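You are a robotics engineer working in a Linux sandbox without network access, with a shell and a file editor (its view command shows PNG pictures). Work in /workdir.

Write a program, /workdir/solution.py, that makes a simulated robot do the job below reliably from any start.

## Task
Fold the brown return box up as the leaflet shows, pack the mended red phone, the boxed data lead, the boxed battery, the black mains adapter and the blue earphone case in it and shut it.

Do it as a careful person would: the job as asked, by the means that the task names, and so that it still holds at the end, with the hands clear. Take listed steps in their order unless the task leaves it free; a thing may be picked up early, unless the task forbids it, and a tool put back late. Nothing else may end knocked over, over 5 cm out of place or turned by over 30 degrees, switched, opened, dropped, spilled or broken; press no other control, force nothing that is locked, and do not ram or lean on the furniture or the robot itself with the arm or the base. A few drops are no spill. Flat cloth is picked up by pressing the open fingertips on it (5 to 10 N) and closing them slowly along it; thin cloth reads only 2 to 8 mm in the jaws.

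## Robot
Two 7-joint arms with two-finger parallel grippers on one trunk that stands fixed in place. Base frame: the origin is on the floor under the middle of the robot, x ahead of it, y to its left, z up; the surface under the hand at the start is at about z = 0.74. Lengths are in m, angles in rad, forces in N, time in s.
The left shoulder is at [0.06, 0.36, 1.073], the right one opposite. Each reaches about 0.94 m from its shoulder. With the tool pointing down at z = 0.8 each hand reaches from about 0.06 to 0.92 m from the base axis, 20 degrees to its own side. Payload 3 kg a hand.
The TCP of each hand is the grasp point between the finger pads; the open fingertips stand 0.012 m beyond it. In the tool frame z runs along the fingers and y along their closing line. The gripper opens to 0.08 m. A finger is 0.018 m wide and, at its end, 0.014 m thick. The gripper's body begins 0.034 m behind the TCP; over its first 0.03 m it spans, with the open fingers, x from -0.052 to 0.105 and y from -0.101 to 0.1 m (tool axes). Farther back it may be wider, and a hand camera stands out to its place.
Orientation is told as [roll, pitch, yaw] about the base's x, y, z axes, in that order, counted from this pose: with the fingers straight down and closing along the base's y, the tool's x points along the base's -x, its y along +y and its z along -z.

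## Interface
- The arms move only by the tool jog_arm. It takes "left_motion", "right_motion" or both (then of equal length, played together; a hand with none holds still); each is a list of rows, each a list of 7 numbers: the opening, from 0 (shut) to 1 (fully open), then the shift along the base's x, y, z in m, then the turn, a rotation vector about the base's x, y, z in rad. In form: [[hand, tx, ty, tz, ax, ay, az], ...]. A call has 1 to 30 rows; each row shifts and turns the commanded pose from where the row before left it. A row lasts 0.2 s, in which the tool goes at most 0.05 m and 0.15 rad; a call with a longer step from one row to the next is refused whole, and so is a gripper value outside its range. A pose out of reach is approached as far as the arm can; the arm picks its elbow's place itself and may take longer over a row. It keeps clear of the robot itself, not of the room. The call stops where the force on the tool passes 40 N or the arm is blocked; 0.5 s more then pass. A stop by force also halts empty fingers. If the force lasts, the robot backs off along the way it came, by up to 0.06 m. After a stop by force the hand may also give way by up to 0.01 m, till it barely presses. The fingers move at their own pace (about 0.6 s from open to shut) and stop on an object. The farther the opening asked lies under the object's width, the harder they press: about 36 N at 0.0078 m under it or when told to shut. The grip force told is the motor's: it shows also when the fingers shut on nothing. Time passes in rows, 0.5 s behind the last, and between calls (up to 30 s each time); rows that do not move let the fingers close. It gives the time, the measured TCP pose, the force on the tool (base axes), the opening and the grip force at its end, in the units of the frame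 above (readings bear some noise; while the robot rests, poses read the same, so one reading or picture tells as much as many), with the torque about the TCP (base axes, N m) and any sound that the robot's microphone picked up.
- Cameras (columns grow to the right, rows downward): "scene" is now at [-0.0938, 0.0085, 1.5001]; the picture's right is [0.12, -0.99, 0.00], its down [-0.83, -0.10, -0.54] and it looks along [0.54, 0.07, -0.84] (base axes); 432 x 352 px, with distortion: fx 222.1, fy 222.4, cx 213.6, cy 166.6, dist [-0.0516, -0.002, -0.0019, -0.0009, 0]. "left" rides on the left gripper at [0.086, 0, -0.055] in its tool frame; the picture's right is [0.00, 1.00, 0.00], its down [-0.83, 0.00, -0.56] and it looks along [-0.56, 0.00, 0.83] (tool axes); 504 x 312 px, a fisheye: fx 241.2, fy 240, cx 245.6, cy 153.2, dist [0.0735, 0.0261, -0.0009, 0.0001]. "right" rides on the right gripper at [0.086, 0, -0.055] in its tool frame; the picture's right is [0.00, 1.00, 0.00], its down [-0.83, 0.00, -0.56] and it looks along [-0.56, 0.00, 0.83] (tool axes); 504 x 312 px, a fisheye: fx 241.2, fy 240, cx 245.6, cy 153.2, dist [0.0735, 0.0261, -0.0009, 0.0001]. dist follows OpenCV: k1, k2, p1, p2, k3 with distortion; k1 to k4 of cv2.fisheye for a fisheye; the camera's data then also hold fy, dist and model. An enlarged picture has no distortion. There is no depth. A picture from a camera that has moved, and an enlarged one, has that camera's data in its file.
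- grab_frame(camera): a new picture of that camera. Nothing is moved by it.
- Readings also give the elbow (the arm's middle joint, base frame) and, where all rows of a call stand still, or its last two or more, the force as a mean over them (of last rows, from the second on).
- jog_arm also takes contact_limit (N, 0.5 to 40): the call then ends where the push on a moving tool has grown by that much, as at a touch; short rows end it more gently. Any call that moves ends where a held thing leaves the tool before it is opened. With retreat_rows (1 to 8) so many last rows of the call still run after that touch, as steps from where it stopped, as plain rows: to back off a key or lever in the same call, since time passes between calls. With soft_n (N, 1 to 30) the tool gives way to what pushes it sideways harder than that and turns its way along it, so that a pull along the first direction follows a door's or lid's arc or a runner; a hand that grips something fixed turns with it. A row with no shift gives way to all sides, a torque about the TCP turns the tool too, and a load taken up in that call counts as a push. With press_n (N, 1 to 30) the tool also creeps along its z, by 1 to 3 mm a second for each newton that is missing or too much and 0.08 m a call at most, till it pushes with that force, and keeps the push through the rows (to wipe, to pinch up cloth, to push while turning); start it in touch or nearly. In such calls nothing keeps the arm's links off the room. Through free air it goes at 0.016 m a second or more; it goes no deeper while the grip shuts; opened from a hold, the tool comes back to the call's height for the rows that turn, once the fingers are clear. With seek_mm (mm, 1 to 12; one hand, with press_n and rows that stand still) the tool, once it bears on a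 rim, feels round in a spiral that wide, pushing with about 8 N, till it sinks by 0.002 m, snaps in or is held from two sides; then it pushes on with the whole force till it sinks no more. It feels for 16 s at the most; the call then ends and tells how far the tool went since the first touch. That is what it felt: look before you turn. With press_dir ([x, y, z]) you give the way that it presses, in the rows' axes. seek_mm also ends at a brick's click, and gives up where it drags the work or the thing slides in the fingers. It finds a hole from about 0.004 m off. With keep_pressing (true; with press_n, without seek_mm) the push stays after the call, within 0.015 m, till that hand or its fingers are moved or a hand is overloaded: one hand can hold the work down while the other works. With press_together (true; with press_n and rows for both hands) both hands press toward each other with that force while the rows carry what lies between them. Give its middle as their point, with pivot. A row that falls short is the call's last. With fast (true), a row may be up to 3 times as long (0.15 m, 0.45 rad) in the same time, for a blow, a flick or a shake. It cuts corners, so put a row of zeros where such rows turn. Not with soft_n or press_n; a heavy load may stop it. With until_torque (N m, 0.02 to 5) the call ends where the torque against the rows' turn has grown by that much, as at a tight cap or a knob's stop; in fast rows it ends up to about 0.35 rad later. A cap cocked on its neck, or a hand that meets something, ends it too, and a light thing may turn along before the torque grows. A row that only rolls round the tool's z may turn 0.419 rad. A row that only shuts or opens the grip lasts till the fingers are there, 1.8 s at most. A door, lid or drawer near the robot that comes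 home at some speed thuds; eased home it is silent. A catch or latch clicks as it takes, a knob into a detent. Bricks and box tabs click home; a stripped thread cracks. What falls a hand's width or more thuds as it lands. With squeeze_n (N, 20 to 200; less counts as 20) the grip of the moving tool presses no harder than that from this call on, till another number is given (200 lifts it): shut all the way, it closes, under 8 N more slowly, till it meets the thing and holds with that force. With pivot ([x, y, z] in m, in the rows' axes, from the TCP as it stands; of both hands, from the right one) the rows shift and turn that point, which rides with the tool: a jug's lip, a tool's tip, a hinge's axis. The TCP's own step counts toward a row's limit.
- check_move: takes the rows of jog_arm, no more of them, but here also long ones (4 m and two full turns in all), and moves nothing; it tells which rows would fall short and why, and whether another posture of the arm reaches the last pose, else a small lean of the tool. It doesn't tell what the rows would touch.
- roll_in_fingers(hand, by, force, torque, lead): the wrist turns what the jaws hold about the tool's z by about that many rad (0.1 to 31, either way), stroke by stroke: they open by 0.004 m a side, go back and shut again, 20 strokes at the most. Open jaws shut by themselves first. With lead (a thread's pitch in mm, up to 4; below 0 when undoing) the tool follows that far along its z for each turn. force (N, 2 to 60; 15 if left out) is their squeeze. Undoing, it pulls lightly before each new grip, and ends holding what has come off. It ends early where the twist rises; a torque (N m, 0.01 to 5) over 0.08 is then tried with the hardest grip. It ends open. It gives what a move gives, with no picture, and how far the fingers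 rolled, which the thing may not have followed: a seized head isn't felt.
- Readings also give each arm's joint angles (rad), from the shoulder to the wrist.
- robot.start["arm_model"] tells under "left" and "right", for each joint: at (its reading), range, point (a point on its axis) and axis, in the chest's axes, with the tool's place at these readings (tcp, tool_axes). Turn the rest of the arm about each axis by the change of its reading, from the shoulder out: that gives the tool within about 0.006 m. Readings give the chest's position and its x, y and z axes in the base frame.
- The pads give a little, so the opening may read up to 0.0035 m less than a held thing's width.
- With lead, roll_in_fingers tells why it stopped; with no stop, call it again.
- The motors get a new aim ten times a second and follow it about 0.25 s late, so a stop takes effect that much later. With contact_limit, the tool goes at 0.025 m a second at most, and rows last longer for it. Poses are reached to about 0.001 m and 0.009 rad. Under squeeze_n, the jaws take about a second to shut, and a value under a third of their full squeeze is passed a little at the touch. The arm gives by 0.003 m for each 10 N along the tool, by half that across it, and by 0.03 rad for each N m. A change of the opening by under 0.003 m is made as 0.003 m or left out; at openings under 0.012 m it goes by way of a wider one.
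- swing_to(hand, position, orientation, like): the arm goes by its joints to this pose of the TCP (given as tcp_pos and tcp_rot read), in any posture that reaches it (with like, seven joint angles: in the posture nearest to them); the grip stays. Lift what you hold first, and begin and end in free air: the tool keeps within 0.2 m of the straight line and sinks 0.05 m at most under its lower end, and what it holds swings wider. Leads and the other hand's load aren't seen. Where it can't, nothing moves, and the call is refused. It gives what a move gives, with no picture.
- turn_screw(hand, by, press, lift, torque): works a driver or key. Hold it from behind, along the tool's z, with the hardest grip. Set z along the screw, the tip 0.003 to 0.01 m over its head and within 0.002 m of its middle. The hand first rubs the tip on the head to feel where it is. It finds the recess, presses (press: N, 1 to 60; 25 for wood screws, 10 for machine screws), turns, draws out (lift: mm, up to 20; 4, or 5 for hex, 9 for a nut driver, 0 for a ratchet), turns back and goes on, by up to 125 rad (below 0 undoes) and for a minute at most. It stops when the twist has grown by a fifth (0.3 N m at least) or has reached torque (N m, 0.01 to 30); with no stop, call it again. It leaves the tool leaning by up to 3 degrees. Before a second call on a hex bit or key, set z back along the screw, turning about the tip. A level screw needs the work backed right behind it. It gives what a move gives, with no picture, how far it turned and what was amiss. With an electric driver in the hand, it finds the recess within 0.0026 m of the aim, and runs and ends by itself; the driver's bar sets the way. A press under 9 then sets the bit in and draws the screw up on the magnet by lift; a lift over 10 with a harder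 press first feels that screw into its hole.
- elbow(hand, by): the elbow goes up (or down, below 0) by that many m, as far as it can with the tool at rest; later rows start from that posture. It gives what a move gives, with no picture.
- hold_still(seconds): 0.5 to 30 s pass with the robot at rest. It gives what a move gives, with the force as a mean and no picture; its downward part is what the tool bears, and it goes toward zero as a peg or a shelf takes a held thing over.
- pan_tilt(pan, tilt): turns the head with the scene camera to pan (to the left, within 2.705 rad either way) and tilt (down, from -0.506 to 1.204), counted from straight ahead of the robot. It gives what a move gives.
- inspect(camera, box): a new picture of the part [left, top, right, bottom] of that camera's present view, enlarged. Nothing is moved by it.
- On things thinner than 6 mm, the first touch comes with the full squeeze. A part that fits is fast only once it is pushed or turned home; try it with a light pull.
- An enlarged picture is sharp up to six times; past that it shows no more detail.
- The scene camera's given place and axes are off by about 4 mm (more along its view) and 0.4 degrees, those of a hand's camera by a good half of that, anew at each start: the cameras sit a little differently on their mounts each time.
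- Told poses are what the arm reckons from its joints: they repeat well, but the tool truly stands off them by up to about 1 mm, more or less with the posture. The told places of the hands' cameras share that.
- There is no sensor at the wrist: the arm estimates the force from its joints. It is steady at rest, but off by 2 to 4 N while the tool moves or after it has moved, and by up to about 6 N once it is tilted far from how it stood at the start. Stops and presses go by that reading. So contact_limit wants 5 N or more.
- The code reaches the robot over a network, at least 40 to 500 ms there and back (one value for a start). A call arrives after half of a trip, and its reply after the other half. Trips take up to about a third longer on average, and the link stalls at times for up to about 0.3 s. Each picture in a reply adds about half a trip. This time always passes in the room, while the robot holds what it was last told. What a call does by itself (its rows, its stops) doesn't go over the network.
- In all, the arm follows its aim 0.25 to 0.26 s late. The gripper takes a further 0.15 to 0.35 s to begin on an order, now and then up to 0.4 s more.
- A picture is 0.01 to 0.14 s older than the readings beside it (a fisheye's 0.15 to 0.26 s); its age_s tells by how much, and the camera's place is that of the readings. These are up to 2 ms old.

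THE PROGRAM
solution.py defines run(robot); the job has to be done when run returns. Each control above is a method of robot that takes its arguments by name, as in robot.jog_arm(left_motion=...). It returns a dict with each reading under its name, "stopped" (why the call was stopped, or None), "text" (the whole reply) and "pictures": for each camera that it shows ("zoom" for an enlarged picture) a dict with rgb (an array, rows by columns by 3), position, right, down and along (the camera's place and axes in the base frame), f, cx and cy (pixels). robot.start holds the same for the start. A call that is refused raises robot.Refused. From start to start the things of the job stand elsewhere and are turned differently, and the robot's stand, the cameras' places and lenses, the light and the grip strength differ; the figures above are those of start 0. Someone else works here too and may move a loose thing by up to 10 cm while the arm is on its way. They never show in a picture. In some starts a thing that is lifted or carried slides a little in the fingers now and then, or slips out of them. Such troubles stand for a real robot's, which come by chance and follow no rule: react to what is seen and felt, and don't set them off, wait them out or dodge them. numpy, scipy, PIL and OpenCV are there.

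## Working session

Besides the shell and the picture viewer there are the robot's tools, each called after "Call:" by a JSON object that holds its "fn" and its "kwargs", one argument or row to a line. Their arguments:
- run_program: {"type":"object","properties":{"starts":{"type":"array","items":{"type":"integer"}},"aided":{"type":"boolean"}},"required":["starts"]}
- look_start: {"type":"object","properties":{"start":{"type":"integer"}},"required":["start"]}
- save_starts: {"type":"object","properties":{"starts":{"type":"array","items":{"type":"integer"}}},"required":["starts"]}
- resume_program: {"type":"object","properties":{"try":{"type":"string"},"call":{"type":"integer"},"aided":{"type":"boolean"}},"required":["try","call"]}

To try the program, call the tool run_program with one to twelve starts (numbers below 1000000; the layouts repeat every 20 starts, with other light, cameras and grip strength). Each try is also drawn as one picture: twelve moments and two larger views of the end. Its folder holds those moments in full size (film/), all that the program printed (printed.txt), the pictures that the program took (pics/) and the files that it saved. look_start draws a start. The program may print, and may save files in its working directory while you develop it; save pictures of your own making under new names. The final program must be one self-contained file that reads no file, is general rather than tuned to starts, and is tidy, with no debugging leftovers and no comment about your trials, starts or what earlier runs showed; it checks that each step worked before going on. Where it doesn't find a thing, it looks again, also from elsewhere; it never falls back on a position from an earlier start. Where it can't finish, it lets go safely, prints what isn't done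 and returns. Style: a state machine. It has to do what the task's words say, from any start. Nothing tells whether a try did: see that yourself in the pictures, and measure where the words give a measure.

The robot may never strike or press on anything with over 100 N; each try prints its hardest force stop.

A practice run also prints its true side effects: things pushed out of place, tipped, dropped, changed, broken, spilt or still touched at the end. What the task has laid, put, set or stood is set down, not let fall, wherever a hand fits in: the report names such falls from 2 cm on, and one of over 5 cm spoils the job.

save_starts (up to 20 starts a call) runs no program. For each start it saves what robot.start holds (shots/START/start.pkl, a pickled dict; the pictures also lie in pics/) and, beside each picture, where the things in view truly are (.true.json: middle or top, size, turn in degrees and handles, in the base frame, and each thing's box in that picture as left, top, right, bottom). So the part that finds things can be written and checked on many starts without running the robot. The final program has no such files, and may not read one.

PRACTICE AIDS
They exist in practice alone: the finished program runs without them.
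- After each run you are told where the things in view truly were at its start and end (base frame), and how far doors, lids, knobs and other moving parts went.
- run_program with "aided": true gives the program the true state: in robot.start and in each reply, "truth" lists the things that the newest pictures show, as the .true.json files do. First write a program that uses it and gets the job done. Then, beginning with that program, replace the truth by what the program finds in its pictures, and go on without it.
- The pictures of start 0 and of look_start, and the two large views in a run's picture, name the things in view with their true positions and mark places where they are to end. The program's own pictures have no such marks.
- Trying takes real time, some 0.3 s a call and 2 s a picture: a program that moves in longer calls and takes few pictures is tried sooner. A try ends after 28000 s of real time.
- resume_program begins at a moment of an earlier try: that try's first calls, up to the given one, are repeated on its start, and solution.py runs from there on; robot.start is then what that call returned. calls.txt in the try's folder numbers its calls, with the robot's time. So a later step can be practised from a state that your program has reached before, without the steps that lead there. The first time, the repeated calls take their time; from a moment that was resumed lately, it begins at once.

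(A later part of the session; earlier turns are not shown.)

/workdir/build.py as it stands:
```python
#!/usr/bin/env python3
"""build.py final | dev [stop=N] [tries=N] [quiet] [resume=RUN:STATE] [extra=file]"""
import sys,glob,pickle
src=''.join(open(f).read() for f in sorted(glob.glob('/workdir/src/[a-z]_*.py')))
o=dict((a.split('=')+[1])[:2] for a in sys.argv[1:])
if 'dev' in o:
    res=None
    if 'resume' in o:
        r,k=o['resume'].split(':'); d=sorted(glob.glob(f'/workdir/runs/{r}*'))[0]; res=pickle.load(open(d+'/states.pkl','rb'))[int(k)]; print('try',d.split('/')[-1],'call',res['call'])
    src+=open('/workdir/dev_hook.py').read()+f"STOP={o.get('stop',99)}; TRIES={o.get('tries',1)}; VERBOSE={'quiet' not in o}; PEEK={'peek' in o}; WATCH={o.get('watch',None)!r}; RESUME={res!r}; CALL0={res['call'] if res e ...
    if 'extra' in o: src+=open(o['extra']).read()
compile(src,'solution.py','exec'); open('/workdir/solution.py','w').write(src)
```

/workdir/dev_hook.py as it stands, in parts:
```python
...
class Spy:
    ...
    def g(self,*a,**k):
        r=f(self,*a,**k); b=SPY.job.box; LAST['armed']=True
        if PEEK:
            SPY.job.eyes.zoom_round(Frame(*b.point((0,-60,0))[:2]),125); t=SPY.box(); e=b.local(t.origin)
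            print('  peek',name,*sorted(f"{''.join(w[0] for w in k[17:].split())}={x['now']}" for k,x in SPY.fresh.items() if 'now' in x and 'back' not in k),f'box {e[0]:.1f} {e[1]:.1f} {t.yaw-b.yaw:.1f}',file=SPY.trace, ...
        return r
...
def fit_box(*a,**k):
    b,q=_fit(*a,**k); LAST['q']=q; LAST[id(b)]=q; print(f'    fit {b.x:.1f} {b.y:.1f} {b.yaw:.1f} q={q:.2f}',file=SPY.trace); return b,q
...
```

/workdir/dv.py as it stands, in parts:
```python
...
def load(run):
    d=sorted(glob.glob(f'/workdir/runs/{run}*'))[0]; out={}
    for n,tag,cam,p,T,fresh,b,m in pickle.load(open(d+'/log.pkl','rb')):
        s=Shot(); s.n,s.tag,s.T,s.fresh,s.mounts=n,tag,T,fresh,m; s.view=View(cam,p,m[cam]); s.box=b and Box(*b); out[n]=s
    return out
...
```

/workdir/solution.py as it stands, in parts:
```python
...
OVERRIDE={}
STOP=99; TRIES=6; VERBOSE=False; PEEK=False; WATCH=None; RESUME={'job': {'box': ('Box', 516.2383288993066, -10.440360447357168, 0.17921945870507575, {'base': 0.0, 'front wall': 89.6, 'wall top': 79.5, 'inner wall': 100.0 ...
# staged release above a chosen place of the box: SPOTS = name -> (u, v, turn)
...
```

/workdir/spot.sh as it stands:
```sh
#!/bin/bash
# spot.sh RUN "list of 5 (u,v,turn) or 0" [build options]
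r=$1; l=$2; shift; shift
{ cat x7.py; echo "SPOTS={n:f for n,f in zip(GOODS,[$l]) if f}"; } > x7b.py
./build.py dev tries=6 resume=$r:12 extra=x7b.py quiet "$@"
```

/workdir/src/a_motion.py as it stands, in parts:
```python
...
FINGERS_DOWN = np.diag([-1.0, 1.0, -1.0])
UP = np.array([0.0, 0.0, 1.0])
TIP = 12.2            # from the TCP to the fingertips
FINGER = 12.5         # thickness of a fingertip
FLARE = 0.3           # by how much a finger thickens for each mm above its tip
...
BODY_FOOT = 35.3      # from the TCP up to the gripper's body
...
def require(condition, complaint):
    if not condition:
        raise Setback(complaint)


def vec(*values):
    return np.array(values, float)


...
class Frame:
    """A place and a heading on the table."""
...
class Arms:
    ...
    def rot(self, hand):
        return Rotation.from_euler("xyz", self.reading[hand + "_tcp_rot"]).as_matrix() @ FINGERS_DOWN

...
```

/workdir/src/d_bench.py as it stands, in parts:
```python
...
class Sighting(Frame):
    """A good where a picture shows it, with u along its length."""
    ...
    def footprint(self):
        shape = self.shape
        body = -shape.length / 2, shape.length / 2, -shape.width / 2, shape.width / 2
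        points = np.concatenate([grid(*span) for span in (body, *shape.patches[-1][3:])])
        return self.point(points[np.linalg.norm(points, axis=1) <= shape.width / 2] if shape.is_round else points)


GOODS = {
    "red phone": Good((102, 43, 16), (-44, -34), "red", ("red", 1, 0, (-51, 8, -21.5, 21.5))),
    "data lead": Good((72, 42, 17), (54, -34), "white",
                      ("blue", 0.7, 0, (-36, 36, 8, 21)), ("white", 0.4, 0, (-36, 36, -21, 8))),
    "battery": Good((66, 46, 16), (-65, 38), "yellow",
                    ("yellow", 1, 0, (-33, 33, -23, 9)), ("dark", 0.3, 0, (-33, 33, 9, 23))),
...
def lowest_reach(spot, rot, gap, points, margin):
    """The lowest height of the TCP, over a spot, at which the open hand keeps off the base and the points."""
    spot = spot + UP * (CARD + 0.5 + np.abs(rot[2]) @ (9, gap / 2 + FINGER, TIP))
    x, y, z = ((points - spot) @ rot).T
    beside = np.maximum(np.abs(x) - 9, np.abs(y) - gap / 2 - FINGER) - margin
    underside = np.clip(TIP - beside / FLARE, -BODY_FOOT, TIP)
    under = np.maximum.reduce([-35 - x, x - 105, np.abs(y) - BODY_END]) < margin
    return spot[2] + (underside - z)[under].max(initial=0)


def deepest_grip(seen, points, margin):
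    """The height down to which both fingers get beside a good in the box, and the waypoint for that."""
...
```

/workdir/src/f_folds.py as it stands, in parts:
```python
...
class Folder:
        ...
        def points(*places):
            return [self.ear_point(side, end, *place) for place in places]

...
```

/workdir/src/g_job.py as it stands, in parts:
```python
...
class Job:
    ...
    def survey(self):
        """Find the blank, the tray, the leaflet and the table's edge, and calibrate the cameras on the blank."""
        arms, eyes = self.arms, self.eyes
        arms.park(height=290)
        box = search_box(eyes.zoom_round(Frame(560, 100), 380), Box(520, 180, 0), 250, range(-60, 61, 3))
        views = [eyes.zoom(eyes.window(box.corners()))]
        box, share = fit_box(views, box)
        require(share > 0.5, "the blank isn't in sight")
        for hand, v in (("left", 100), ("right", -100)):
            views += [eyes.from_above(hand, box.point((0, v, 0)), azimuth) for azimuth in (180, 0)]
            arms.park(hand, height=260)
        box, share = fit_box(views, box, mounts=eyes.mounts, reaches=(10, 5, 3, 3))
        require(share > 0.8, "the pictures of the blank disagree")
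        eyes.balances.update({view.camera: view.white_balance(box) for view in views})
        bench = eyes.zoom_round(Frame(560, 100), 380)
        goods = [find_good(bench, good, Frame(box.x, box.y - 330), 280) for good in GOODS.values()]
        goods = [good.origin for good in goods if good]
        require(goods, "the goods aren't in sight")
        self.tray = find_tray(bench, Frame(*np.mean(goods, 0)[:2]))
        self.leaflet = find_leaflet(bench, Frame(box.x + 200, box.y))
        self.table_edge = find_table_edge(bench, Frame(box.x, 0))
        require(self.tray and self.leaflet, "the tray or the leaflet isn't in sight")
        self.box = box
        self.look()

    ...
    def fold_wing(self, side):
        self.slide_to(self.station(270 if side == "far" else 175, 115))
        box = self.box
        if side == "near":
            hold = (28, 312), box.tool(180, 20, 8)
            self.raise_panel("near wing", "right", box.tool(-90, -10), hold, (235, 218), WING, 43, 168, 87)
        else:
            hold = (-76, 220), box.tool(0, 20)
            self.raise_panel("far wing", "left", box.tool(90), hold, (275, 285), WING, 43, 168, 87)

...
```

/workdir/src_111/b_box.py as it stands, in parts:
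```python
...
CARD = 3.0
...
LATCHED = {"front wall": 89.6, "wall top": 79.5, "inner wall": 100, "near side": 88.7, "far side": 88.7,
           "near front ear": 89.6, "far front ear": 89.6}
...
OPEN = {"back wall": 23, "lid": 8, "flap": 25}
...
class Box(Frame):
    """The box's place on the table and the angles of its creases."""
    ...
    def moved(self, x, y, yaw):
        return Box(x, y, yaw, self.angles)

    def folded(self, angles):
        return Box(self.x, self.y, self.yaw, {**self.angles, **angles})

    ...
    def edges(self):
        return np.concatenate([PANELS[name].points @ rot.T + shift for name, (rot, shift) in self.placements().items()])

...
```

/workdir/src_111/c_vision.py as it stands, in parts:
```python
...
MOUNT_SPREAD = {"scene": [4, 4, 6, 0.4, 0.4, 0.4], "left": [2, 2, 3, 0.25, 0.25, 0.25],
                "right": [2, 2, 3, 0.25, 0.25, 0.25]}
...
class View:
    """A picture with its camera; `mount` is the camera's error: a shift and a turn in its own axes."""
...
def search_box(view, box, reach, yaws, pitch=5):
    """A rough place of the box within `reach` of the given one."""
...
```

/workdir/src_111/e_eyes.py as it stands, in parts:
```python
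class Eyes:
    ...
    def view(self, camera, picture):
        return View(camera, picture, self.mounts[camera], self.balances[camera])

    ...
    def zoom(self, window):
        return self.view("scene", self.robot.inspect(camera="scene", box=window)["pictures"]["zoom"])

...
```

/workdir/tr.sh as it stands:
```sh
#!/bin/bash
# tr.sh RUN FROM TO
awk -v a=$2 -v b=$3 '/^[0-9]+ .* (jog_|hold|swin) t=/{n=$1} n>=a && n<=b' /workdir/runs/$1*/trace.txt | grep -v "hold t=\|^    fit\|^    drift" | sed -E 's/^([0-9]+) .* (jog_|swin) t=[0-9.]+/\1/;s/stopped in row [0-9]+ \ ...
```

View /workdir/v/m.png

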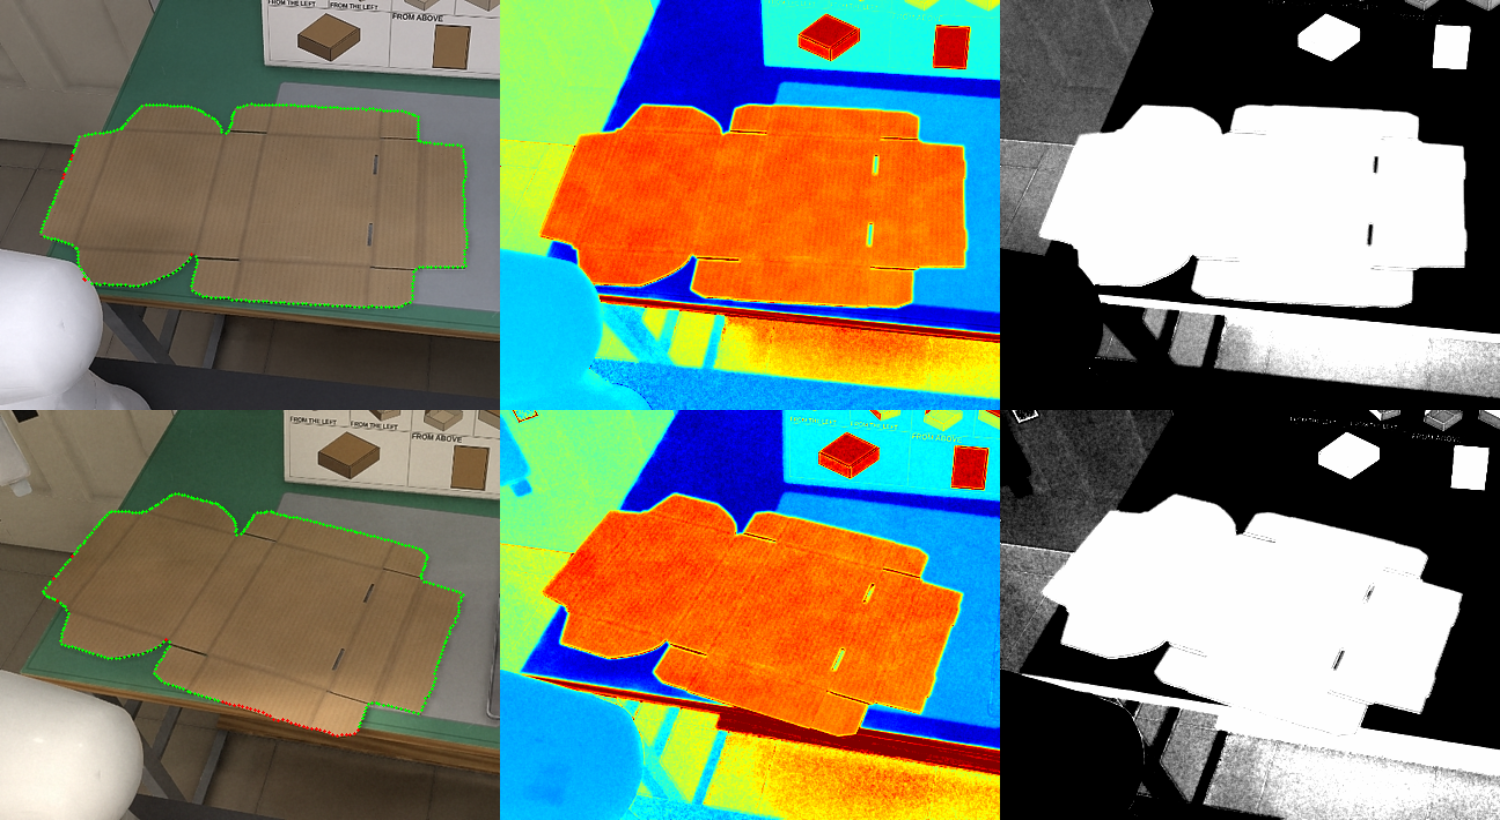

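```bash
cd /workdir; ./py <<'E'
import json
from PIL import Image
def vw(f,bal=1):
    p=json.load(open(f+'.json')); p['rgb']=np.array(Image.open(f+'.png').convert('RGB')); return View('scene',p,np.zeros(6),bal)
def pics(d): return [f[:-4] for f in sorted(glob.glob(d+'/pics/*zoom.png'),key=lambda x:int(x.split('/')[-1].split('_')[0]))]
for d in sorted(glob.glob('runs/111_*')+glob.glob('runs/102_*')):
    P=pics(d); a=vw(P[0]); b0=search_box(a,Box(520,180,0),250,range(-60,61,3))
    b1,s=fit_box([vw(P[1])],b0); m={'scene':np.zeros(6)}; b2,s2=fit_box([vw(P[1])],b0,mounts=m)
    wrong=max(fit_box([vw(P[1])],b0.moved(b0.x+dx,b0.y+dy,b0.yaw+dw),mounts={'scene':np.zeros(6)})[1] for dx,dy,dw in ((0,62,0),(50,0,0),(0,150,180)))
    print(d[5:],f'q={s:.2f} -> {s2:.2f} moved {b2.x-b1.x:.1f} {b2.y-b1.y:.1f} {b2.yaw-b1.yaw:.1f}',m['scene'],f'wrong place {wrong:.2f}')
E
```

```text
102_start21 q=0.94 -> 0.93 moved -1.7 2.0 -0.1 [ 0.  -1.  -2.9 -0.1 -0.1  0.1] wrong place 0.35
102_start23 q=0.82 -> 0.82 moved -6.3 2.8 -0.2 [ 0.  -1.  -2.9 -0.3 -0.2  0.2] wrong place 0.32
102_start27 q=0.84 -> 0.84 moved -4.5 -2.6 0.1 [-0.  -0.9 -2.3 -0.2  0.1 -0.1] wrong place 0.31
102_start28 q=0.97 -> 0.95 moved 2.3 3.8 -0.1 [ 0.  -0.9 -2.4  0.1 -0.1  0.1] wrong place 0.44
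102_start29 q=0.84 -> 0.83 moved 2.6 4.1 -0.1 [ 0.  -0.4 -1.4  0.1 -0.2  0.1] wrong place 0.38
102_start30 q=0.97 -> 0.98 moved -2.9 -1.4 0.0 [-0.  -0.3 -0.8 -0.2  0.  -0. ] wrong place 0.95
102_start33 q=0.78 -> 0.78 moved -1.1 -0.3 0.0 [-0.  -0.8 -2.2 -0.1  0.  -0. ] wrong place 0.35
102_start34 q=0.76 -> 0.81 moved -7.6 -1.9 -0.1 [-0.   0.7  2.3 -0.3  0.  -0. ] wrong place 0.32
102_start37 q=0.81 -> 0.80 moved -1.4 3.7 -0.2 [ 0.  -0.6 -1.8 -0.1 -0.2  0.1] wrong place 0.32
102_start39 q=0.78 -> 0.79 moved -3.9 0.6 -0.1 [ 0.  -0.7 -2.  -0.2 -0.1  0. ] wrong place 0.37
111_start40 q=0.50 -> 0.94 moved -9.1 -2.0 0.1 [-0.   1.1  4.2 -0.5  0.  -0. ] wrong place 0.94
111_start42 q=0.93 -> 0.97 moved -7.5 2.8 -0.1 [ 0.   0.6  1.9 -0.4 -0.3  0.2] wrong place 0.40
111_start44 q=0.95 -> 0.98 moved -5.1 -1.7 0.0 [-0.  -0.5 -1.3 -0.3  0.1 -0. ] wrong place 0.97
111_start45 q=0.94 -> 0.97 moved -3.1 -2.4 0.0 [-0.   1.   3.8 -0.1  0.  -0. ] wrong place 0.42
111_start46 q=0.99 -> 0.96 moved 0.6 -0.7 0.0 [-0.  -0.8 -2.6 -0.   0.1 -0. ] wrong place 0.40
111_start51 q=0.84 -> 0.83 moved 1.3 6.3 -0.3 [ 0.  -0.3 -0.7 -0.  -0.3  0.2] wrong place 0.35
111_start52 q=0.80 -> 0.83 moved -5.5 1.5 -0.1 [ 0.  -0.1  0.1 -0.2 -0.2  0.1] wrong place 0.39
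111_start55 q=0.99 -> 0.98 moved 4.2 2.1 -0.0 [ 0.  -0.7 -2.3  0.2 -0.   0. ] wrong place 0.42
111_start56 q=0.73 -> 0.87 moved -11.2 0.1 -0.4 [ 0.   0.7  2.3 -0.4 -0.2  0.1] wrong place 0.41
111_start58 q=0.97 -> 0.98 moved -2.4 -3.6 0.1 [-0.  -0.7 -1.7 -0.1  0.2 -0.2] wrong place 0.97
```

```bash
cd /workdir; python3 - <<'E'
def sub(f,a,b):
    s=open(f).read(); assert s.count(a)==1,(f,a,s.count(a)); open(f,'w').write(s.replace(a,b))
G='src/g_job.py'
sub(G,'''        box, share = fit_box(views, box)
        require(share > 0.5, "the blank isn't in sight")
''','''        box, _ = fit_box(views, box)
        _, share = fit_box(views, box, mounts=dict(eyes.mounts))      # allowing for the camera's error
        require(share > 0.55, "the blank isn't in sight")
''')
E
./py <<'E'
import json
from PIL import Image
def vw(f):
    p=json.load(open(f+'.json')); p['rgb']=np.array(Image.open(f+'.png').convert('RGB')); c=f.split('_')[-1]; return View('scene' if c=='zoom' else c,p,np.zeros(6))
def pics(d,k): return [f[:-4] for f in sorted(glob.glob(d+f'/pics/*{k}.png'),key=lambda x:int(x.split('/')[-1].split('_')[0])) if not f.split('/')[-1].startswith('000')]
for d in sorted(glob.glob('runs/111_*')+glob.glob('runs/102_*')):
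    P=pics(d,'zoom'); k=2*d.endswith('111_start40'); b0=search_box(vw(P[k]),Box(520,180,0),250,range(-60,61,3)); V=[vw(P[k+1])]
    M={c:np.zeros(6) for c in MOUNT_SPREAD}
    b1,_=fit_box(V,b0); _,s=fit_box(V,b1,mounts=dict(M))
    V+=[vw(f) for f in pics(d,'left')[:2]+pics(d,'right')[:2]]
    b2,s2=fit_box(V,b1,mounts=M,reaches=(10,5,3,3))
    print(d[5:],f'{s:.2f} {s2:.2f}',M['scene'])
E
./spot.sh 094 "(-44,-48,15),(45,-45,15),(-50,-20,20),(30,-50,25),(60,-10,15)"
```

```text
102_start21 0.93 0.92 [ 0.9  0.6 -4.9 -0.2  0.1  0.4]
102_start23 0.81 0.93 [ 0.7  1.4 -6.4 -0.4 -0.1  0.4]
102_start27 0.85 0.90 [-0.2  1.6 -6.6 -0.4  0.1  0.1]
102_start28 0.95 0.94 [ 1.2 -1.4 -2.1  0.1 -0.   0.1]
102_start29 0.83 0.91 [ 2.7 -2.2 -0.1  0.2 -0.2 -0.2]
102_start30 0.98 0.95 [ 1.9 -1.5  0.6 -0.1  0.2 -0.1]
102_start33 0.77 0.89 [ 4.3  0.1 -5.  -0.1  0.3 -0. ]
102_start34 0.81 0.90 [ 0.5 -0.3  3.4 -0.2 -0.  -0.2]
102_start37 0.80 0.90 [ 2.   0.1 -3.1 -0.1  0.1  0.4]
102_start39 0.78 0.89 [ 1.5  0.9 -5.1 -0.3 -0.1 -0.2]
111_start40 0.94 0.95 [ 1.5 -1.5  6.5 -0.4  0.1  0. ]
111_start42 0.97 0.95 [ 0.4  1.7  0.6 -0.4 -0.1  0.5]
111_start44 0.99 0.95 [-0.2  1.2 -3.4 -0.3  0.  -0. ]
111_start45 0.97 0.94 [ 0.8 -1.2  5.8  0.   0.  -0.1]
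111_start46 0.96 0.93 [ 3.7 -1.7 -2.8 -0.   0.2 -0.1]
111_start51 0.83 0.91 [-0.3 -1.9  2.   0.1 -0.2  0.4]
111_start52 0.83 0.89 [ 2.1  0.4 -1.4 -0.3 -0.1 -0. ]
111_start55 0.98 0.95 [ 1.8 -4.   0.7  0.3 -0.  -0.2]
111_start56 0.87 0.93 [-0.2  1.3  2.1 -0.5 -0.   0.5]
111_start58 0.98 0.96 [ 1.1 -0.6 -2.1 -0.1  0.3 -0.1]
try 094_start0 call 452
```

Call:
{"fn": "resume_program", "kwargs": {
  "try": "094_start0",
  "call": 452,
  "aided": true
}}

```text
start 0: the program ran to its end; ended at 1657 s after 574 calls; force stops 0; side effects: home phone was dropped, not set down; home earphones was dropped, not set down; mended red phone was let fall 6 cm into its place; blue earphone case was let fall 6 cm into its place; picture: runs/113_start0/film.png
truly, at the start (base frame, m): brown return box middle [0.434, 0.16, 0.741], turned 3.0 degrees; mended red phone middle [0.329, -0.192, 0.752], turned -90.0 degrees; brown return box inside top [0.434, 0.162, 0.743], turned 3.0 degrees; boxed data lead middle [0.404, -0.174, 0.752], turned -90.0 degrees; boxed battery middle [0.478, -0.212, 0.752], turned -90.0 degrees; black mains adapter middle [0.549, -0.168, 0.754], turned -90.0 degrees; blue earphone case middle [0.599, -0.23, 0.753], turned -90.0 degrees; box leaflet middle [0.789, 0.08, 0.873], turned -89.0 degrees; grey goods tray middle [0.461, -0.192, 0.744], turned -90.0 degrees; white charging lead middle [0.567, -0.31, 0.742]; brown return box right side middle [0.576, 0.167, 0.741], turned to 0.0 degrees (shut 90.0, open 0.0); black charging lead middle [0.567, -0.434, 0.742]; brown return box right front ear middle [0.581, 0.049, 0.741], turned to -0.0 degrees (shut 90.0, open 0.0); small flat plug middle [0.666, -0.284, 0.744], turned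 -90.0 degrees; wide plug middle [0.667, -0.336, 0.744], turned -90.0 degrees; brown return box right back ear middle [0.57, 0.284, 0.741], turned to 0.0 degrees (shut 90.0, open 0.0)
truly, at the end (base frame, m): brown return box middle [0.518, -0.013, 0.741], turned 1.0 degrees; mended red phone middle [0.475, -0.05, 0.751], turned 1.0 degrees; brown return box inside top [0.518, -0.012, 0.743], turned 1.0 degrees; boxed data lead middle [0.578, -0.052, 0.751], turned 2.0 degrees; boxed battery middle [0.451, 0.026, 0.751], turned -178.0 degrees; blue earphone case middle [0.591, 0.027, 0.752], turned 24.0 degrees; black charging lead middle [0.567, -0.434, 0.742]; white charging lead middle [0.568, -0.558, 0.742]; white charging lead middle [0.567, -0.31, 0.742]; wide plug middle [0.667, -0.46, 0.744], turned -90.0 degrees; round pin plug middle [0.67, -0.408, 0.744], turned -90.0 degrees; small flat plug middle [0.666, -0.532, 0.744], turned -90.0 degrees; wide plug middle [0.667, -0.336, 0.744], turned -90.0 degrees; grey goods tray middle [0.461, -0.192, 0.744], turned -90.0 degrees; wide plug middle [0.667, -0.584, 0.744], turned -90.0 degrees; small flat plug middle [0.666, -0.284, 0.744], turned -90.0 degrees
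truly, parts that move: brown return box right side turns from 90 (shut) to 0 (open) degrees: 0 at the start, 0 to 89.3 on the way, 89.3 at the end; brown return box right front ear turns from 90 (shut) to 0 (open) degrees: -0 at the start, -0 to 89.6 on the way, 89.6 at the end; brown return box right back ear turns from 90 (shut) to 0 (open) degrees: 0 at the start, 0 to 93.7 on the way, 89.7 at the end; brown return box lid flap turns from 90 (shut) to 0 (open) degrees: 65.9 at the start, 65.9 to 106.9 on the way, 87.9 at the end; brown return box left side turns from 90 (shut) to 0 (open) degrees: 91.2 at the start, 91.2 to 91.2 on the way, 91.2 at the end; brown return box wall top turns from 90 (shut) to 0 (open) degrees: 82 at the start, 82 to 82 on the way, 82 at the end; brown return box front wall turns from 90 (shut) to 0 (open) degrees: 89.6 at the start, 89.6 to 89.6 on the way, 89.6 at the end; brown return box inner wall turns from 90 (shut) to 0 (open) degrees: 97.3 at the start, 97.2 to 97.3 on the way, 97.2 at the end
  let go red phone at -44 -48 15 -> [-40.  -50.4  11. ] -9.0 0 @ 487
!! 12 pack the red phone @487: staged
   sight@ 500 [-41.7 -50.5] 351 0 1.34 true [-39.9 -50.4  11. ] -9.0 0
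   way [20.4 34.4  0. ]
   sight@ 531 [-20.2 -16.1] 351 0 1.2 true [-20.4 -15.7  11. ] -9.0 0
   grasp@ 544 True [-19.8 -15.8  22.5] 43.5 [0.156, 0.002, 2.99]
  let go data lead at 45 -45 15 -> [ 45.2 -46.5  20. ] -161.0 12 @ 583
!! 13 pack the data lead @583: staged
   sight@ 592 [ 47.5 -47. ] 199 0 1.56 true [ 45.1 -46.5  20. ] -161.0 12
   way [ 1.1 76.   0. ]
   sight@ 618 [ 48.5 -40. ] 191 0 1.39 true [ 47.2 -38.6  11. ] -169.0 0
   way [ 1. 72.  0.]
   sight@ 648 [49.6 33. ] 191 0 1.58 true [48.2 33.4 11. ] -169.0 0
   grasp@ 661 True [49.8 31.7 21.3] 40.8 [0.0, 0.177, -2.956]
  let go battery at -50 -20 20 -> [-45.2   6.7  19. ] 1.0 22 @ 700
!! 14 pack the battery @700: staged
   sight@ 715 [-49.8   8.6] -2 0 1.17 true [-45.1   7.   19. ] 1.0 22
   way [16.3 27.5  0. ]
   sight@ 741 [-43.8  10.2] 0 0 1.24 true [-43.1  10.   11. ] 1.0 0
   way [14.3 24.1  0. ]
   sight@ 772 [-29.5  33.3] 0 0 1.58 true [-28.8  33.8  11. ] 1.0 0
   grasp@ 785 True [-29.   33.4  19.4] 45.5 [-0.002, 0.178, 0.003]
  let go mains adapter at 30 -50 25 -> [ 15.3 -39.7  30. ] 177.0 0 @ 828
!! 15 pack the mains adapter @828: staged
   sight@ 837 [ 21.5 -39.3] 177 0 1.45 true [ 15.2 -39.8  30. ] 177.0 0
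   grasp@ 851 True [ 21.7 -39.2  36. ] 37.5 [-0.155, 0.0, -0.052]
  let go earphone case at 60 -10 15 -> [65.8  8.6 12. ] -157.0 0 @ 897
!! 16 pack the earphone case @897: staged
   sight@ 913 [66.1  8.2] 0 0 1.22 true [65.7  8.6 12. ] -157.0 0
   way [ 5.4 19.3  0. ]
   sight@ 942 [72.5 28.5] 0 0 1.52 true [70.9 28.5 12. ] -157.0 0
   grasp@ 956 True [72.9 27.6 28.6] 46.5 [-0.004, 0.175, 3.137]
   sight@ 998 [73.  40.9] 0 0 1.55 true [73.  40.5 12. ] 24.0 0
end state 19/19 calls 1026 clock 1656.5 real 975
```

```bash
cd /workdir; ./tr.sh 113 544 558 100 | sed -n '1,4p;10,16p'; echo ...; ./tr.sh 113 952 998 110 | awk 'NR<=20 || NR>36'; ./py <<'E'
L=load('113')
pick=[583,700,828,897,1001,1026]
ims=[]
for p in pick:
    k=min(L,key=lambda k:abs(k-p)); i=cv2.resize(L[k].view.picture['rgb'],(500,360))[...,::-1].copy(); cv2.putText(i,str(k),(5,20),0,0.7,(0,255,255),2); ims.append(i)
cv2.imwrite('v/m.png',np.vstack([np.hstack(ims[:3]),np.hstack(ims[3:])]))
E
```

```text
545 r[-19.8 -16.3 38.] F[-1.5 -0.7 -1.7] w43.5
546 r[-43.5 -34.1 96.1] F[-2.4 -1.2 -2.1] w43.5
547 r[-44. -34. 38.5] F[-2.9 -0.9 -1.2] w43.5
548 r[-44. -33.8 36.] F[-1. -0.2 -1.7] w43.5
554 r[-43.6 -34.3 22.8] F[-3.1 -1.6 -1.2] w43.5
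555 r[-43.6 -34.3 22.7] F[-3.1 -1.7 -0.4] w51.5
556 r[-44.1 -34.5 119.8] F[-1.6 -0.6 -1.8] w51.5
    good@558 red phone right (array([475.7, -47.6]), 1, 0, 1.43) (array([475., -48., 751.]), 1.0, 0)
13 pack the data lead @558
...
952 r[72.7 28.1 30.2] F[-3.5 0.6 -0.9] w60.2
953 r[72.9 27.9 27.8] F[-3.1 -0.2 -0.2] w60.2
954 r[72.8 27.8 28.8] F[-2.1 -0.4 -1.1] w60.2
955 r[72.9 27.6 28.6] F[-2. -0.5 -0.9] w46.5
957 r[72.3 28.4 43.2] F[-2.4 0.6 -2.] w46.5
958 r[75.7 38.2 95.5] F[-2.8 -0.9 -2.] w46.5
959 r[75.1 38.5 38.1] F[-2.8 -1. -0.2] w46.5
960 r[75.1 38.1 36.2] F[-3.2 -0.8 -1.5] w46.5
961 r[74.9 38.2 34.2] F[-3.5 0. -0.4] w46.5
962 r[75.1 38.4 31.9] F[-2.2 -0.8 -0.4] w46.5
963 r[75.7 38.3 31.6] F[-2. -1. 1.5] w46.5
964 r[76.2 38.6 30.8] F[-0.9 -0.7 5.5] w46.5
965 r[76.6 39.1 29.8] F[-4.5 -0.4 7.9] w46.7
966 r[76.2 38.9 29.7] F[-2.7 -0.5 -1.] w56.8
967 r[74.9 38.4 119.8] F[-2.6 -0.4 -0.6] w56.8
    good@969 earphone case right (array([602. ,  30.5]), 0, 0, 1.35) (array([599.,  31., 752.]), 24.0, 0)
970 r[84.8 39.3 130.6] F[-2.4 -0.6 -0.9] w38.2
971 r[83.1 40.8 84.8] F[-3.1 0.4 -0.9] w8.5
972 r[83.1 40.8 82.4] F[-2.7 -0.6 -0.9] w1.0
973 r[83.4 40.9 80.1] F[-3.5 0.5 -0.9] w1.0
990 r[83.3 40.8 37.7] F[-2.9 0.3 0.7] w1.0
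991 r[83.3 41. 35.4] F[-2.6 0.6 0.2] w1.0
992 r[83.4 41.1 34.1] F[-2.3 0.3 1.4] w1.0
993 r[83.4 41.1 34.1] F[-4.7 -1.7 8.5] w1.0
994 r[77. 40.7 33.9] F[0.5 0.1 6.4] w1.0
995 r[74.8 40.4 50.4] F[-2.4 -1.3 -1.6] w1.0
996 r[54.7 41.1 259.5] F[-2.4 -0.1 0.4] w80.0
    good@998 earphone case right (array([591. ,  30.4]), 0, 0, 1.55) (array([591.,  30., 752.]), 24.0, 0)
    good@998 earphone case right (array([591. ,  30.4]), 0, 0, 1.55) (array([591.,  30., 752.]), 24.0, 0)
17 check the contents @998
```

View /workdir/v/m.png

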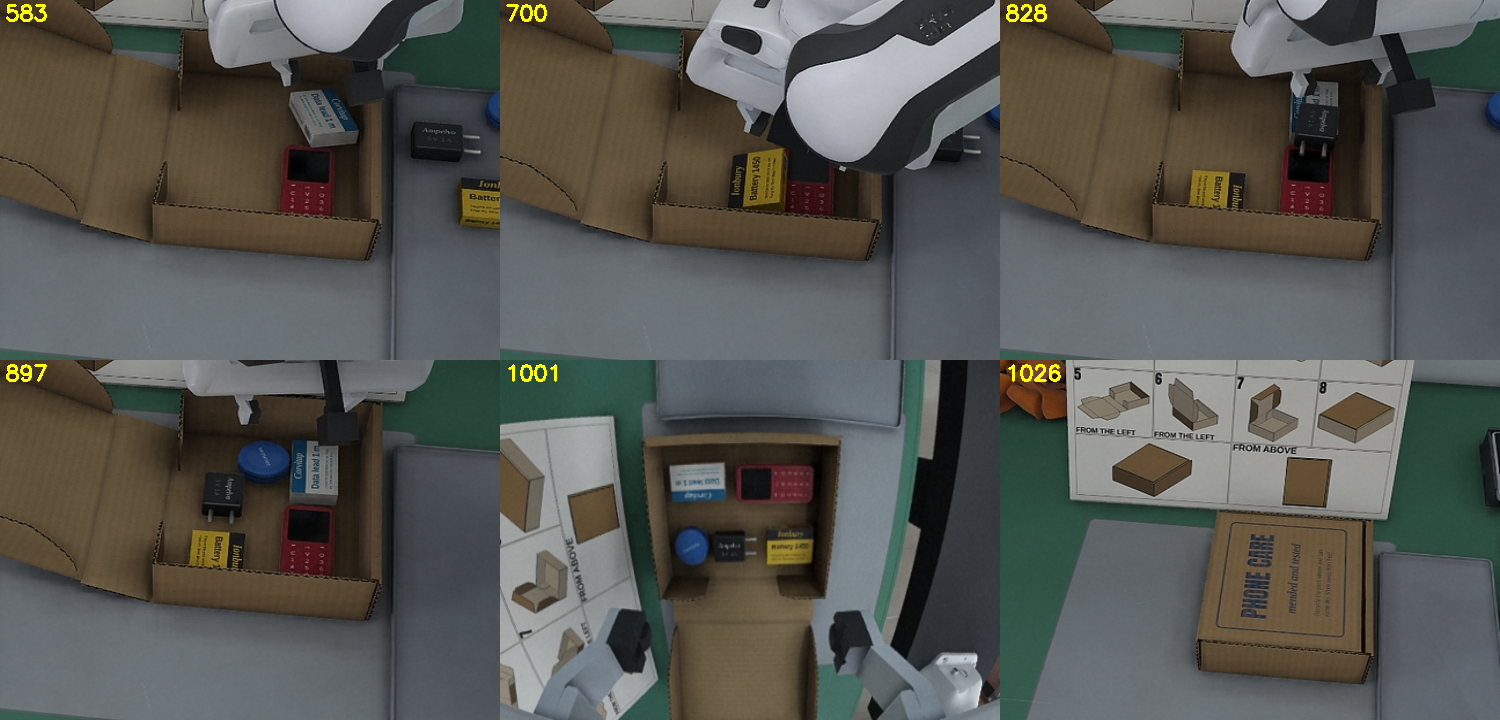

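```bash
cd /workdir; rm -rf src_113; cp -r src src_113; ./spot.sh 099_start5 "(-45,-30,35),(15,-45,30),(-40,-48,30),(38,-54,29),(65,-52,10)"
```

```text
try 099_start5 call 408
```

Call:
{"fn": "resume_program", "kwargs": {
  "try": "099_start5",
  "call": 408,
  "aided": true
}}

```text
start 5: the program ran to its end; ended at 1947 s after 554 calls; force stops 0; side effects: home phone was dropped, not set down; home lead was dropped, not set down; mended red phone was let fall 7 cm into its place; boxed data lead was let fall 6 cm into its place; picture: runs/114_start5/film.png
truly, at the start (base frame, m): brown return box middle [0.454, 0.137, 0.741], turned -8.0 degrees; mended red phone middle [0.326, -0.193, 0.752], turned -90.0 degrees; brown return box inside top [0.455, 0.138, 0.743], turned -8.0 degrees; boxed data lead middle [0.401, -0.175, 0.752], turned -90.0 degrees; boxed battery middle [0.475, -0.213, 0.752], turned -90.0 degrees; black mains adapter middle [0.546, -0.169, 0.754], turned -90.0 degrees; blue earphone case middle [0.596, -0.231, 0.753], turned -90.0 degrees; grey goods tray middle [0.458, -0.193, 0.744], turned -90.0 degrees; brown return box right side middle [0.595, 0.117, 0.741], turned to 0.0 degrees (shut 90.0, open 0.0); brown return box back wall middle [0.471, 0.258, 0.741], turned to -0.0 degrees (shut 90.0, open 0.0); white charging lead middle [0.567, -0.31, 0.742]; brown return box right back ear middle [0.611, 0.234, 0.741], turned to 0.0 degrees (shut 90.0, open 0.0); brown return box front wall middle [0.438, 0.015, 0.741], turned to -0.0 degrees (shut 90.0, open 0.0); brown return box right front ear middle [0.579, 0.001, 0.741], turned to -0.0 degrees (shut 90.0, open 0.0); brown return box wall top middle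 [0.433, -0.018, 0.741], turned to -0.0 degrees (shut 90.0, open 0.0); brown return box left side middle [0.314, 0.156, 0.741], turned to 0.0 degrees (shut 90.0, open 0.0)
truly, at the end (base frame, m): brown return box middle [0.5, -0.015, 0.741], turned 0.0 degrees; mended red phone middle [0.459, -0.047, 0.751], turned 1.0 degrees; brown return box inside top [0.5, -0.013, 0.743], turned 0.0 degrees; boxed data lead middle [0.553, -0.048, 0.751], turned -180.0 degrees; boxed battery middle [0.437, 0.023, 0.751], turned 1.0 degrees; black mains adapter middle [0.505, 0.027, 0.753], turned 179.0 degrees; blue earphone case middle [0.571, 0.028, 0.752], turned 77.0 degrees; black charging lead middle [0.567, -0.434, 0.742]; white charging lead middle [0.568, -0.558, 0.742]; white charging lead middle [0.567, -0.31, 0.742]; wide plug middle [0.667, -0.46, 0.744], turned -90.0 degrees; round pin plug middle [0.67, -0.408, 0.744], turned -90.0 degrees; small flat plug middle [0.666, -0.532, 0.744], turned -90.0 degrees; wide plug middle [0.667, -0.336, 0.744], turned -90.0 degrees; grey goods tray middle [0.457, -0.193, 0.744], turned -90.0 degrees; wide plug middle [0.667, -0.584, 0.744], turned -90.0 degrees
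truly, parts that move: brown return box right side turns from 90 (shut) to 0 (open) degrees: 0 at the start, 0 to 147.2 on the way, 88.9 at the end; brown return box back wall turns from 90 (shut) to 0 (open) degrees: -0 at the start, -0.7 to 90.4 on the way, 88 at the end; brown return box right back ear turns from 90 (shut) to 0 (open) degrees: 0 at the start, -28.6 to 172 on the way, 90.3 at the end; brown return box front wall turns from 90 (shut) to 0 (open) degrees: -0 at the start, -0 to 90.4 on the way, 89.6 at the end; brown return box right front ear turns from 90 (shut) to 0 (open) degrees: -0 at the start, -28.7 to 170.5 on the way, 89.6 at the end; brown return box wall top turns from 90 (shut) to 0 (open) degrees: -0 at the start, -1.1 to 97.3 on the way, 84.8 at the end; brown return box left side turns from 90 (shut) to 0 (open) degrees: 0 at the start, 0 to 147.1 on the way, 91.2 at the end; brown return box lid flap turns from 90 (shut) to 0 (open) degrees: -0 at the start, -0 to 127.8 on the way, 88 at the end
  let go red phone at -45 -30 35 -> [-43.9 -32.2  11. ] -35.0 0 @ 443
!! 12 pack the red phone @443: staged
   sight@ 456 [-44.3 -32.6] 325 0 1.47 true [-43.9 -32.3  11. ] -35.0 0
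   way [28.5 28.   0. ]
   sight@ 486 [-17.8  -4.6] 325 0 1.28 true [-15.7  -4.5  11. ] -35.0 0
   grasp@ 499 True [-17.3  -4.6  24.4] 43.0 [0.087, 0.175, 2.546]
  let go data lead at 15 -45 30 -> [ 28.  -40.9  22. ] -157.0 15 @ 540
!! 13 pack the data lead @540: staged
   sight@ 554 [ 32.6 -42.3] 204 0 1.42 true [ 28.  -40.9  22. ] -157.0 15
   way [ 5.3 19.3  0. ]
   sight@ 578 [ 37. -25.] 204 0 1.49 true [ 32.1 -23.9  21. ] -158.0 14
   grasp@ 591 True [ 37.1 -25.   24.4] 43.1 [-0.156, 0.173, 0.391]
  let go battery at -40 -48 30 -> [-39.1 -47.3  27. ] -18.0 0 @ 630
!! 14 pack the battery @630: staged
   sight@ 639 [-44.4 -62.3] 163 0 1.36 true [-39.2 -47.3  27. ] -18.0 0
   way [ 8.6 30.8  0. ]
   sight@ 663 [-31.7 -20.5] 343 0 1.3 true [-31.  -19.4  27. ] -17.0 0
   grasp@ 676 True [-31.7 -21.   31.2] 45.6 [-0.002, 0.0, 2.85]
  let go mains adapter at 38 -54 29 -> [ 29.7 -58.9  30. ] -152.0 2 @ 717
!! 15 pack the mains adapter @717: staged
   sight@ 728 [ 40.8 -54. ] 204 0 1.27 true [ 29.8 -58.9  30. ] -152.0 2
   way [ 3.2 11.6  0. ]
   sight@ 749 [ 39.9 -46.4] 203 0 1.38 true [ 32.9 -46.9  30. ] -152.0 0
   grasp@ 756 False [ 39.2 -46.3  65.8] 0.1 [-0.225, 0.169, 0.358]
   way [7.  3.9 0. ]
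   sight@ 777 [ 47.9 -44.5] 203 0 1.4 true [ 39.9 -45.   30. ] -152.0 0
   grasp@ 785 False [ 47.4 -44.2  58.5] 0.0 [-0.225, 0.164, 0.356]
   way [7.  3.9 0. ]
   sight@ 807 [ 58.9 -38.6] 202 0 1.3 true [ 46.9 -42.   30. ] -152.0 0
   grasp@ 821 True [ 59.6 -38.8  36.5] 35.9 [-0.087, 0.174, 0.365]
  let go earphone case at 65 -52 10 -> [ 63.9 -44.2  29. ] -163.0 0 @ 867
!! 16 pack the earphone case @867: staged
   sight@ 878 [ 65.1 -42.7] 0 0 1.38 true [ 63.1 -41.6  29. ] -163.0 0
   grasp@ 892 True [ 65.2 -43.2  42.7] 46.4 [-0.091, 0.171, 2.079]
   sight@ 933 [73. 43.] 0 0 1.57 true [71.5 43.4 12. ] 77.0 0
end state 19/19 calls 962 clock 1946.2 real 886
```

```bash
cd /workdir; cat > _c.py <<'E'
from dv import *
box=Box(0,0,0).folded({**LATCHED,**OPEN,'near back ear':90,'far back ear':90,'near wing':87,'far wing':87,'flap':58})
def pts(names): return np.concatenate([box.edges()+1.5*UP,*[Sighting(Frame(*GOODS[n].berth,0),GOODS[n].shapes[0],1).footprint()+UP*(CARD+GOODS[n].shapes[0].height) for n in names]])
N=list(GOODS)
for name,u,v,yaw,floor,ok in [(N[3],39.9,-46.4,203,20,'blocked'),(N[3],47.9,-44.5,203,20,'blocked'),(N[3],58.9,-38.6,202,20,'ok'),(N[0],-17.8,-4.6,325,3,'ok'),(N[1],37,-25,204,3,'ok'),(N[2],-31.7,-20.5,343,19,'ok'),(N[4],65.1,-42.7,0,20,'ok'),(N[0],-20.2,-16.1,351,3,'ok'),(N[4],72.5,28.5,0,3,'ok'),(N[3],21.5,-39.3,177,20,'ok'),(N[0],-44,-34,0,3,'berth')]:
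    sh=GOODS[name].shapes[0]; h,g=deepest_grip(Sighting(Frame(u,v,yaw),sh,1),pts(N[:N.index(name)]),1)
    print(f'{name:14}{ok:8} depth {floor+sh.height-h:5.1f} tcp {g[0][2]:.1f}',np.degrees(Rotation.from_matrix(g[1]@FINGERS_DOWN).as_euler('xyz')))
E
python3 _c.py; python3 - <<'E'
def sub(f,a,b):
    s=open(f).read(); assert s.count(a)==1,(f,a,s.count(a)); open(f,'w').write(s.replace(a,b))
sub('src/d_bench.py','''    """The lowest height of the TCP, over a spot, at which the open hand keeps off the base and the points."""
    spot = spot + UP * (CARD + 0.5 + np.abs(rot[2]) @ (9, gap / 2 + FINGER, TIP))
    x, y, z = ((points - spot) @ rot).T
    beside = np.maximum(np.abs(x) - 9, np.abs(y) - gap / 2 - FINGER) - margin
    underside = np.clip(TIP - beside / FLARE, -BODY_FOOT, TIP)
''','''    """The height of the TCP down to which the open hand, lowered over a spot, keeps off the base and the points."""
    tips = vec(9, gap / 2 + FINGER)
    spot = spot + UP * (CARD + 0.5 + np.abs(rot[2]) @ (*tips, TIP))
    x, y, z = ((points - spot) @ rot).T
    passing = (points - spot) * (1, 1, 0) - TIP * UP      # where the points are as the fingertips come by
    beside = np.minimum(*((np.abs(offsets @ rot[:, :2]) - tips).max(1) for offsets in (points - spot, passing)))
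    underside = np.clip(TIP - (beside - margin) / FLARE, -BODY_FOOT, TIP)
''')
E
echo; python3 _c.py
```

```text
mains adapter blocked  depth   5.9 tcp 42.2 [-13.2   9.7  20.7]
mains adapter blocked  depth   8.0 tcp 41.4 [-9.1  9.9 21.4]
mains adapter ok       depth  12.6 tcp 38.0 [-5.1 10.  21.1]
red phone     ok       depth   6.8 tcp 22.5 [  5.1  10.  145.9]
data lead     ok       depth   5.4 tcp 23.5 [-9.1  9.9 22.4]
battery       ok       depth  16.0 tcp 31.2 [  0.   0. 163.]
earphone case ok       depth   7.0 tcp 41.1 [ -5.1  10.  119.1]
red phone     ok       depth   6.0 tcp 21.8 [  9.   0. 171.]
earphone case ok       depth   1.0 tcp 32.2 [0. 0. 0.]
mains adapter ok       depth  13.4 tcp 37.2 [  5.1  10.  177.9]
red phone     berth    depth   5.7 tcp 22.1 [  9.   0. 180.]

mains adapter blocked  depth -19.3 tcp 67.5 [-13.2   9.7  20.7]
mains adapter blocked  depth -18.2 tcp 66.3 [-13.2   9.7  20.7]
mains adapter ok       depth  -2.5 tcp 54.7 [ 0. 10. 22.]
red phone     ok       depth   6.8 tcp 22.5 [  5.1  10.  145.9]
data lead     ok       depth   2.9 tcp 26.0 [-9.1  9.9 22.4]
battery       ok       depth  16.0 tcp 31.2 [  0.   0. 163.]
earphone case ok       depth  -5.9 tcp 52.4 [-9.1  9.9 58.4]
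red phone     ok       depth   6.0 tcp 21.8 [  9.   0. 171.]
earphone case ok       depth   1.0 tcp 32.2 [0. 0. 0.]
mains adapter ok       depth  -1.6 tcp 53.8 [  0.  10. 177.]
red phone     berth    depth -17.5 tcp 48.7 [  0.   0. 180.]
```

```bash
cd /workdir; python3 - <<'E'
def sub(f,a,b):
    s=open(f).read(); assert s.count(a)==1,(f,a,s.count(a)); open(f,'w').write(s.replace(a,b))
sub('src/d_bench.py','''    beside = np.minimum(*((np.abs(offsets @ rot[:, :2]) - tips).max(1) for offsets in (points - spot, passing)))
    underside = np.clip(TIP - (beside - margin) / FLARE, -BODY_FOOT, TIP)
''','''    beside, passed_by = ((np.abs(offsets @ rot[:, :2]) - tips).max(1) - margin for offsets in (points - spot, passing))
    underside = np.where(passed_by < 0, TIP, np.clip(TIP - beside / FLARE, -BODY_FOOT, TIP))
''')
E
python3 _c.py; ./spot.sh 099_start5 "(-60,-50,5),(60,-36,0),(-62,25,10),(38,-54,29),(40,-5,10)"
```

```text
mains adapter blocked  depth -19.3 tcp 67.5 [-13.2   9.7  20.7]
mains adapter blocked  depth  -0.3 tcp 49.7 [-9.  0. 23.]
mains adapter ok       depth  12.6 tcp 38.0 [-5.1 10.  21.1]
red phone     ok       depth   6.8 tcp 22.5 [  5.1  10.  145.9]
data lead     ok       depth   5.4 tcp 23.5 [-9.1  9.9 22.4]
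battery       ok       depth  16.0 tcp 31.2 [  0.   0. 163.]
earphone case ok       depth   7.0 tcp 41.1 [ -5.1  10.  119.1]
red phone     ok       depth   6.0 tcp 21.8 [  9.   0. 171.]
earphone case ok       depth   1.0 tcp 32.2 [0. 0. 0.]
mains adapter ok       depth  13.4 tcp 37.2 [  5.1  10.  177.9]
red phone     berth    depth   5.7 tcp 22.1 [  9.   0. 180.]
try 099_start5 call 408
```

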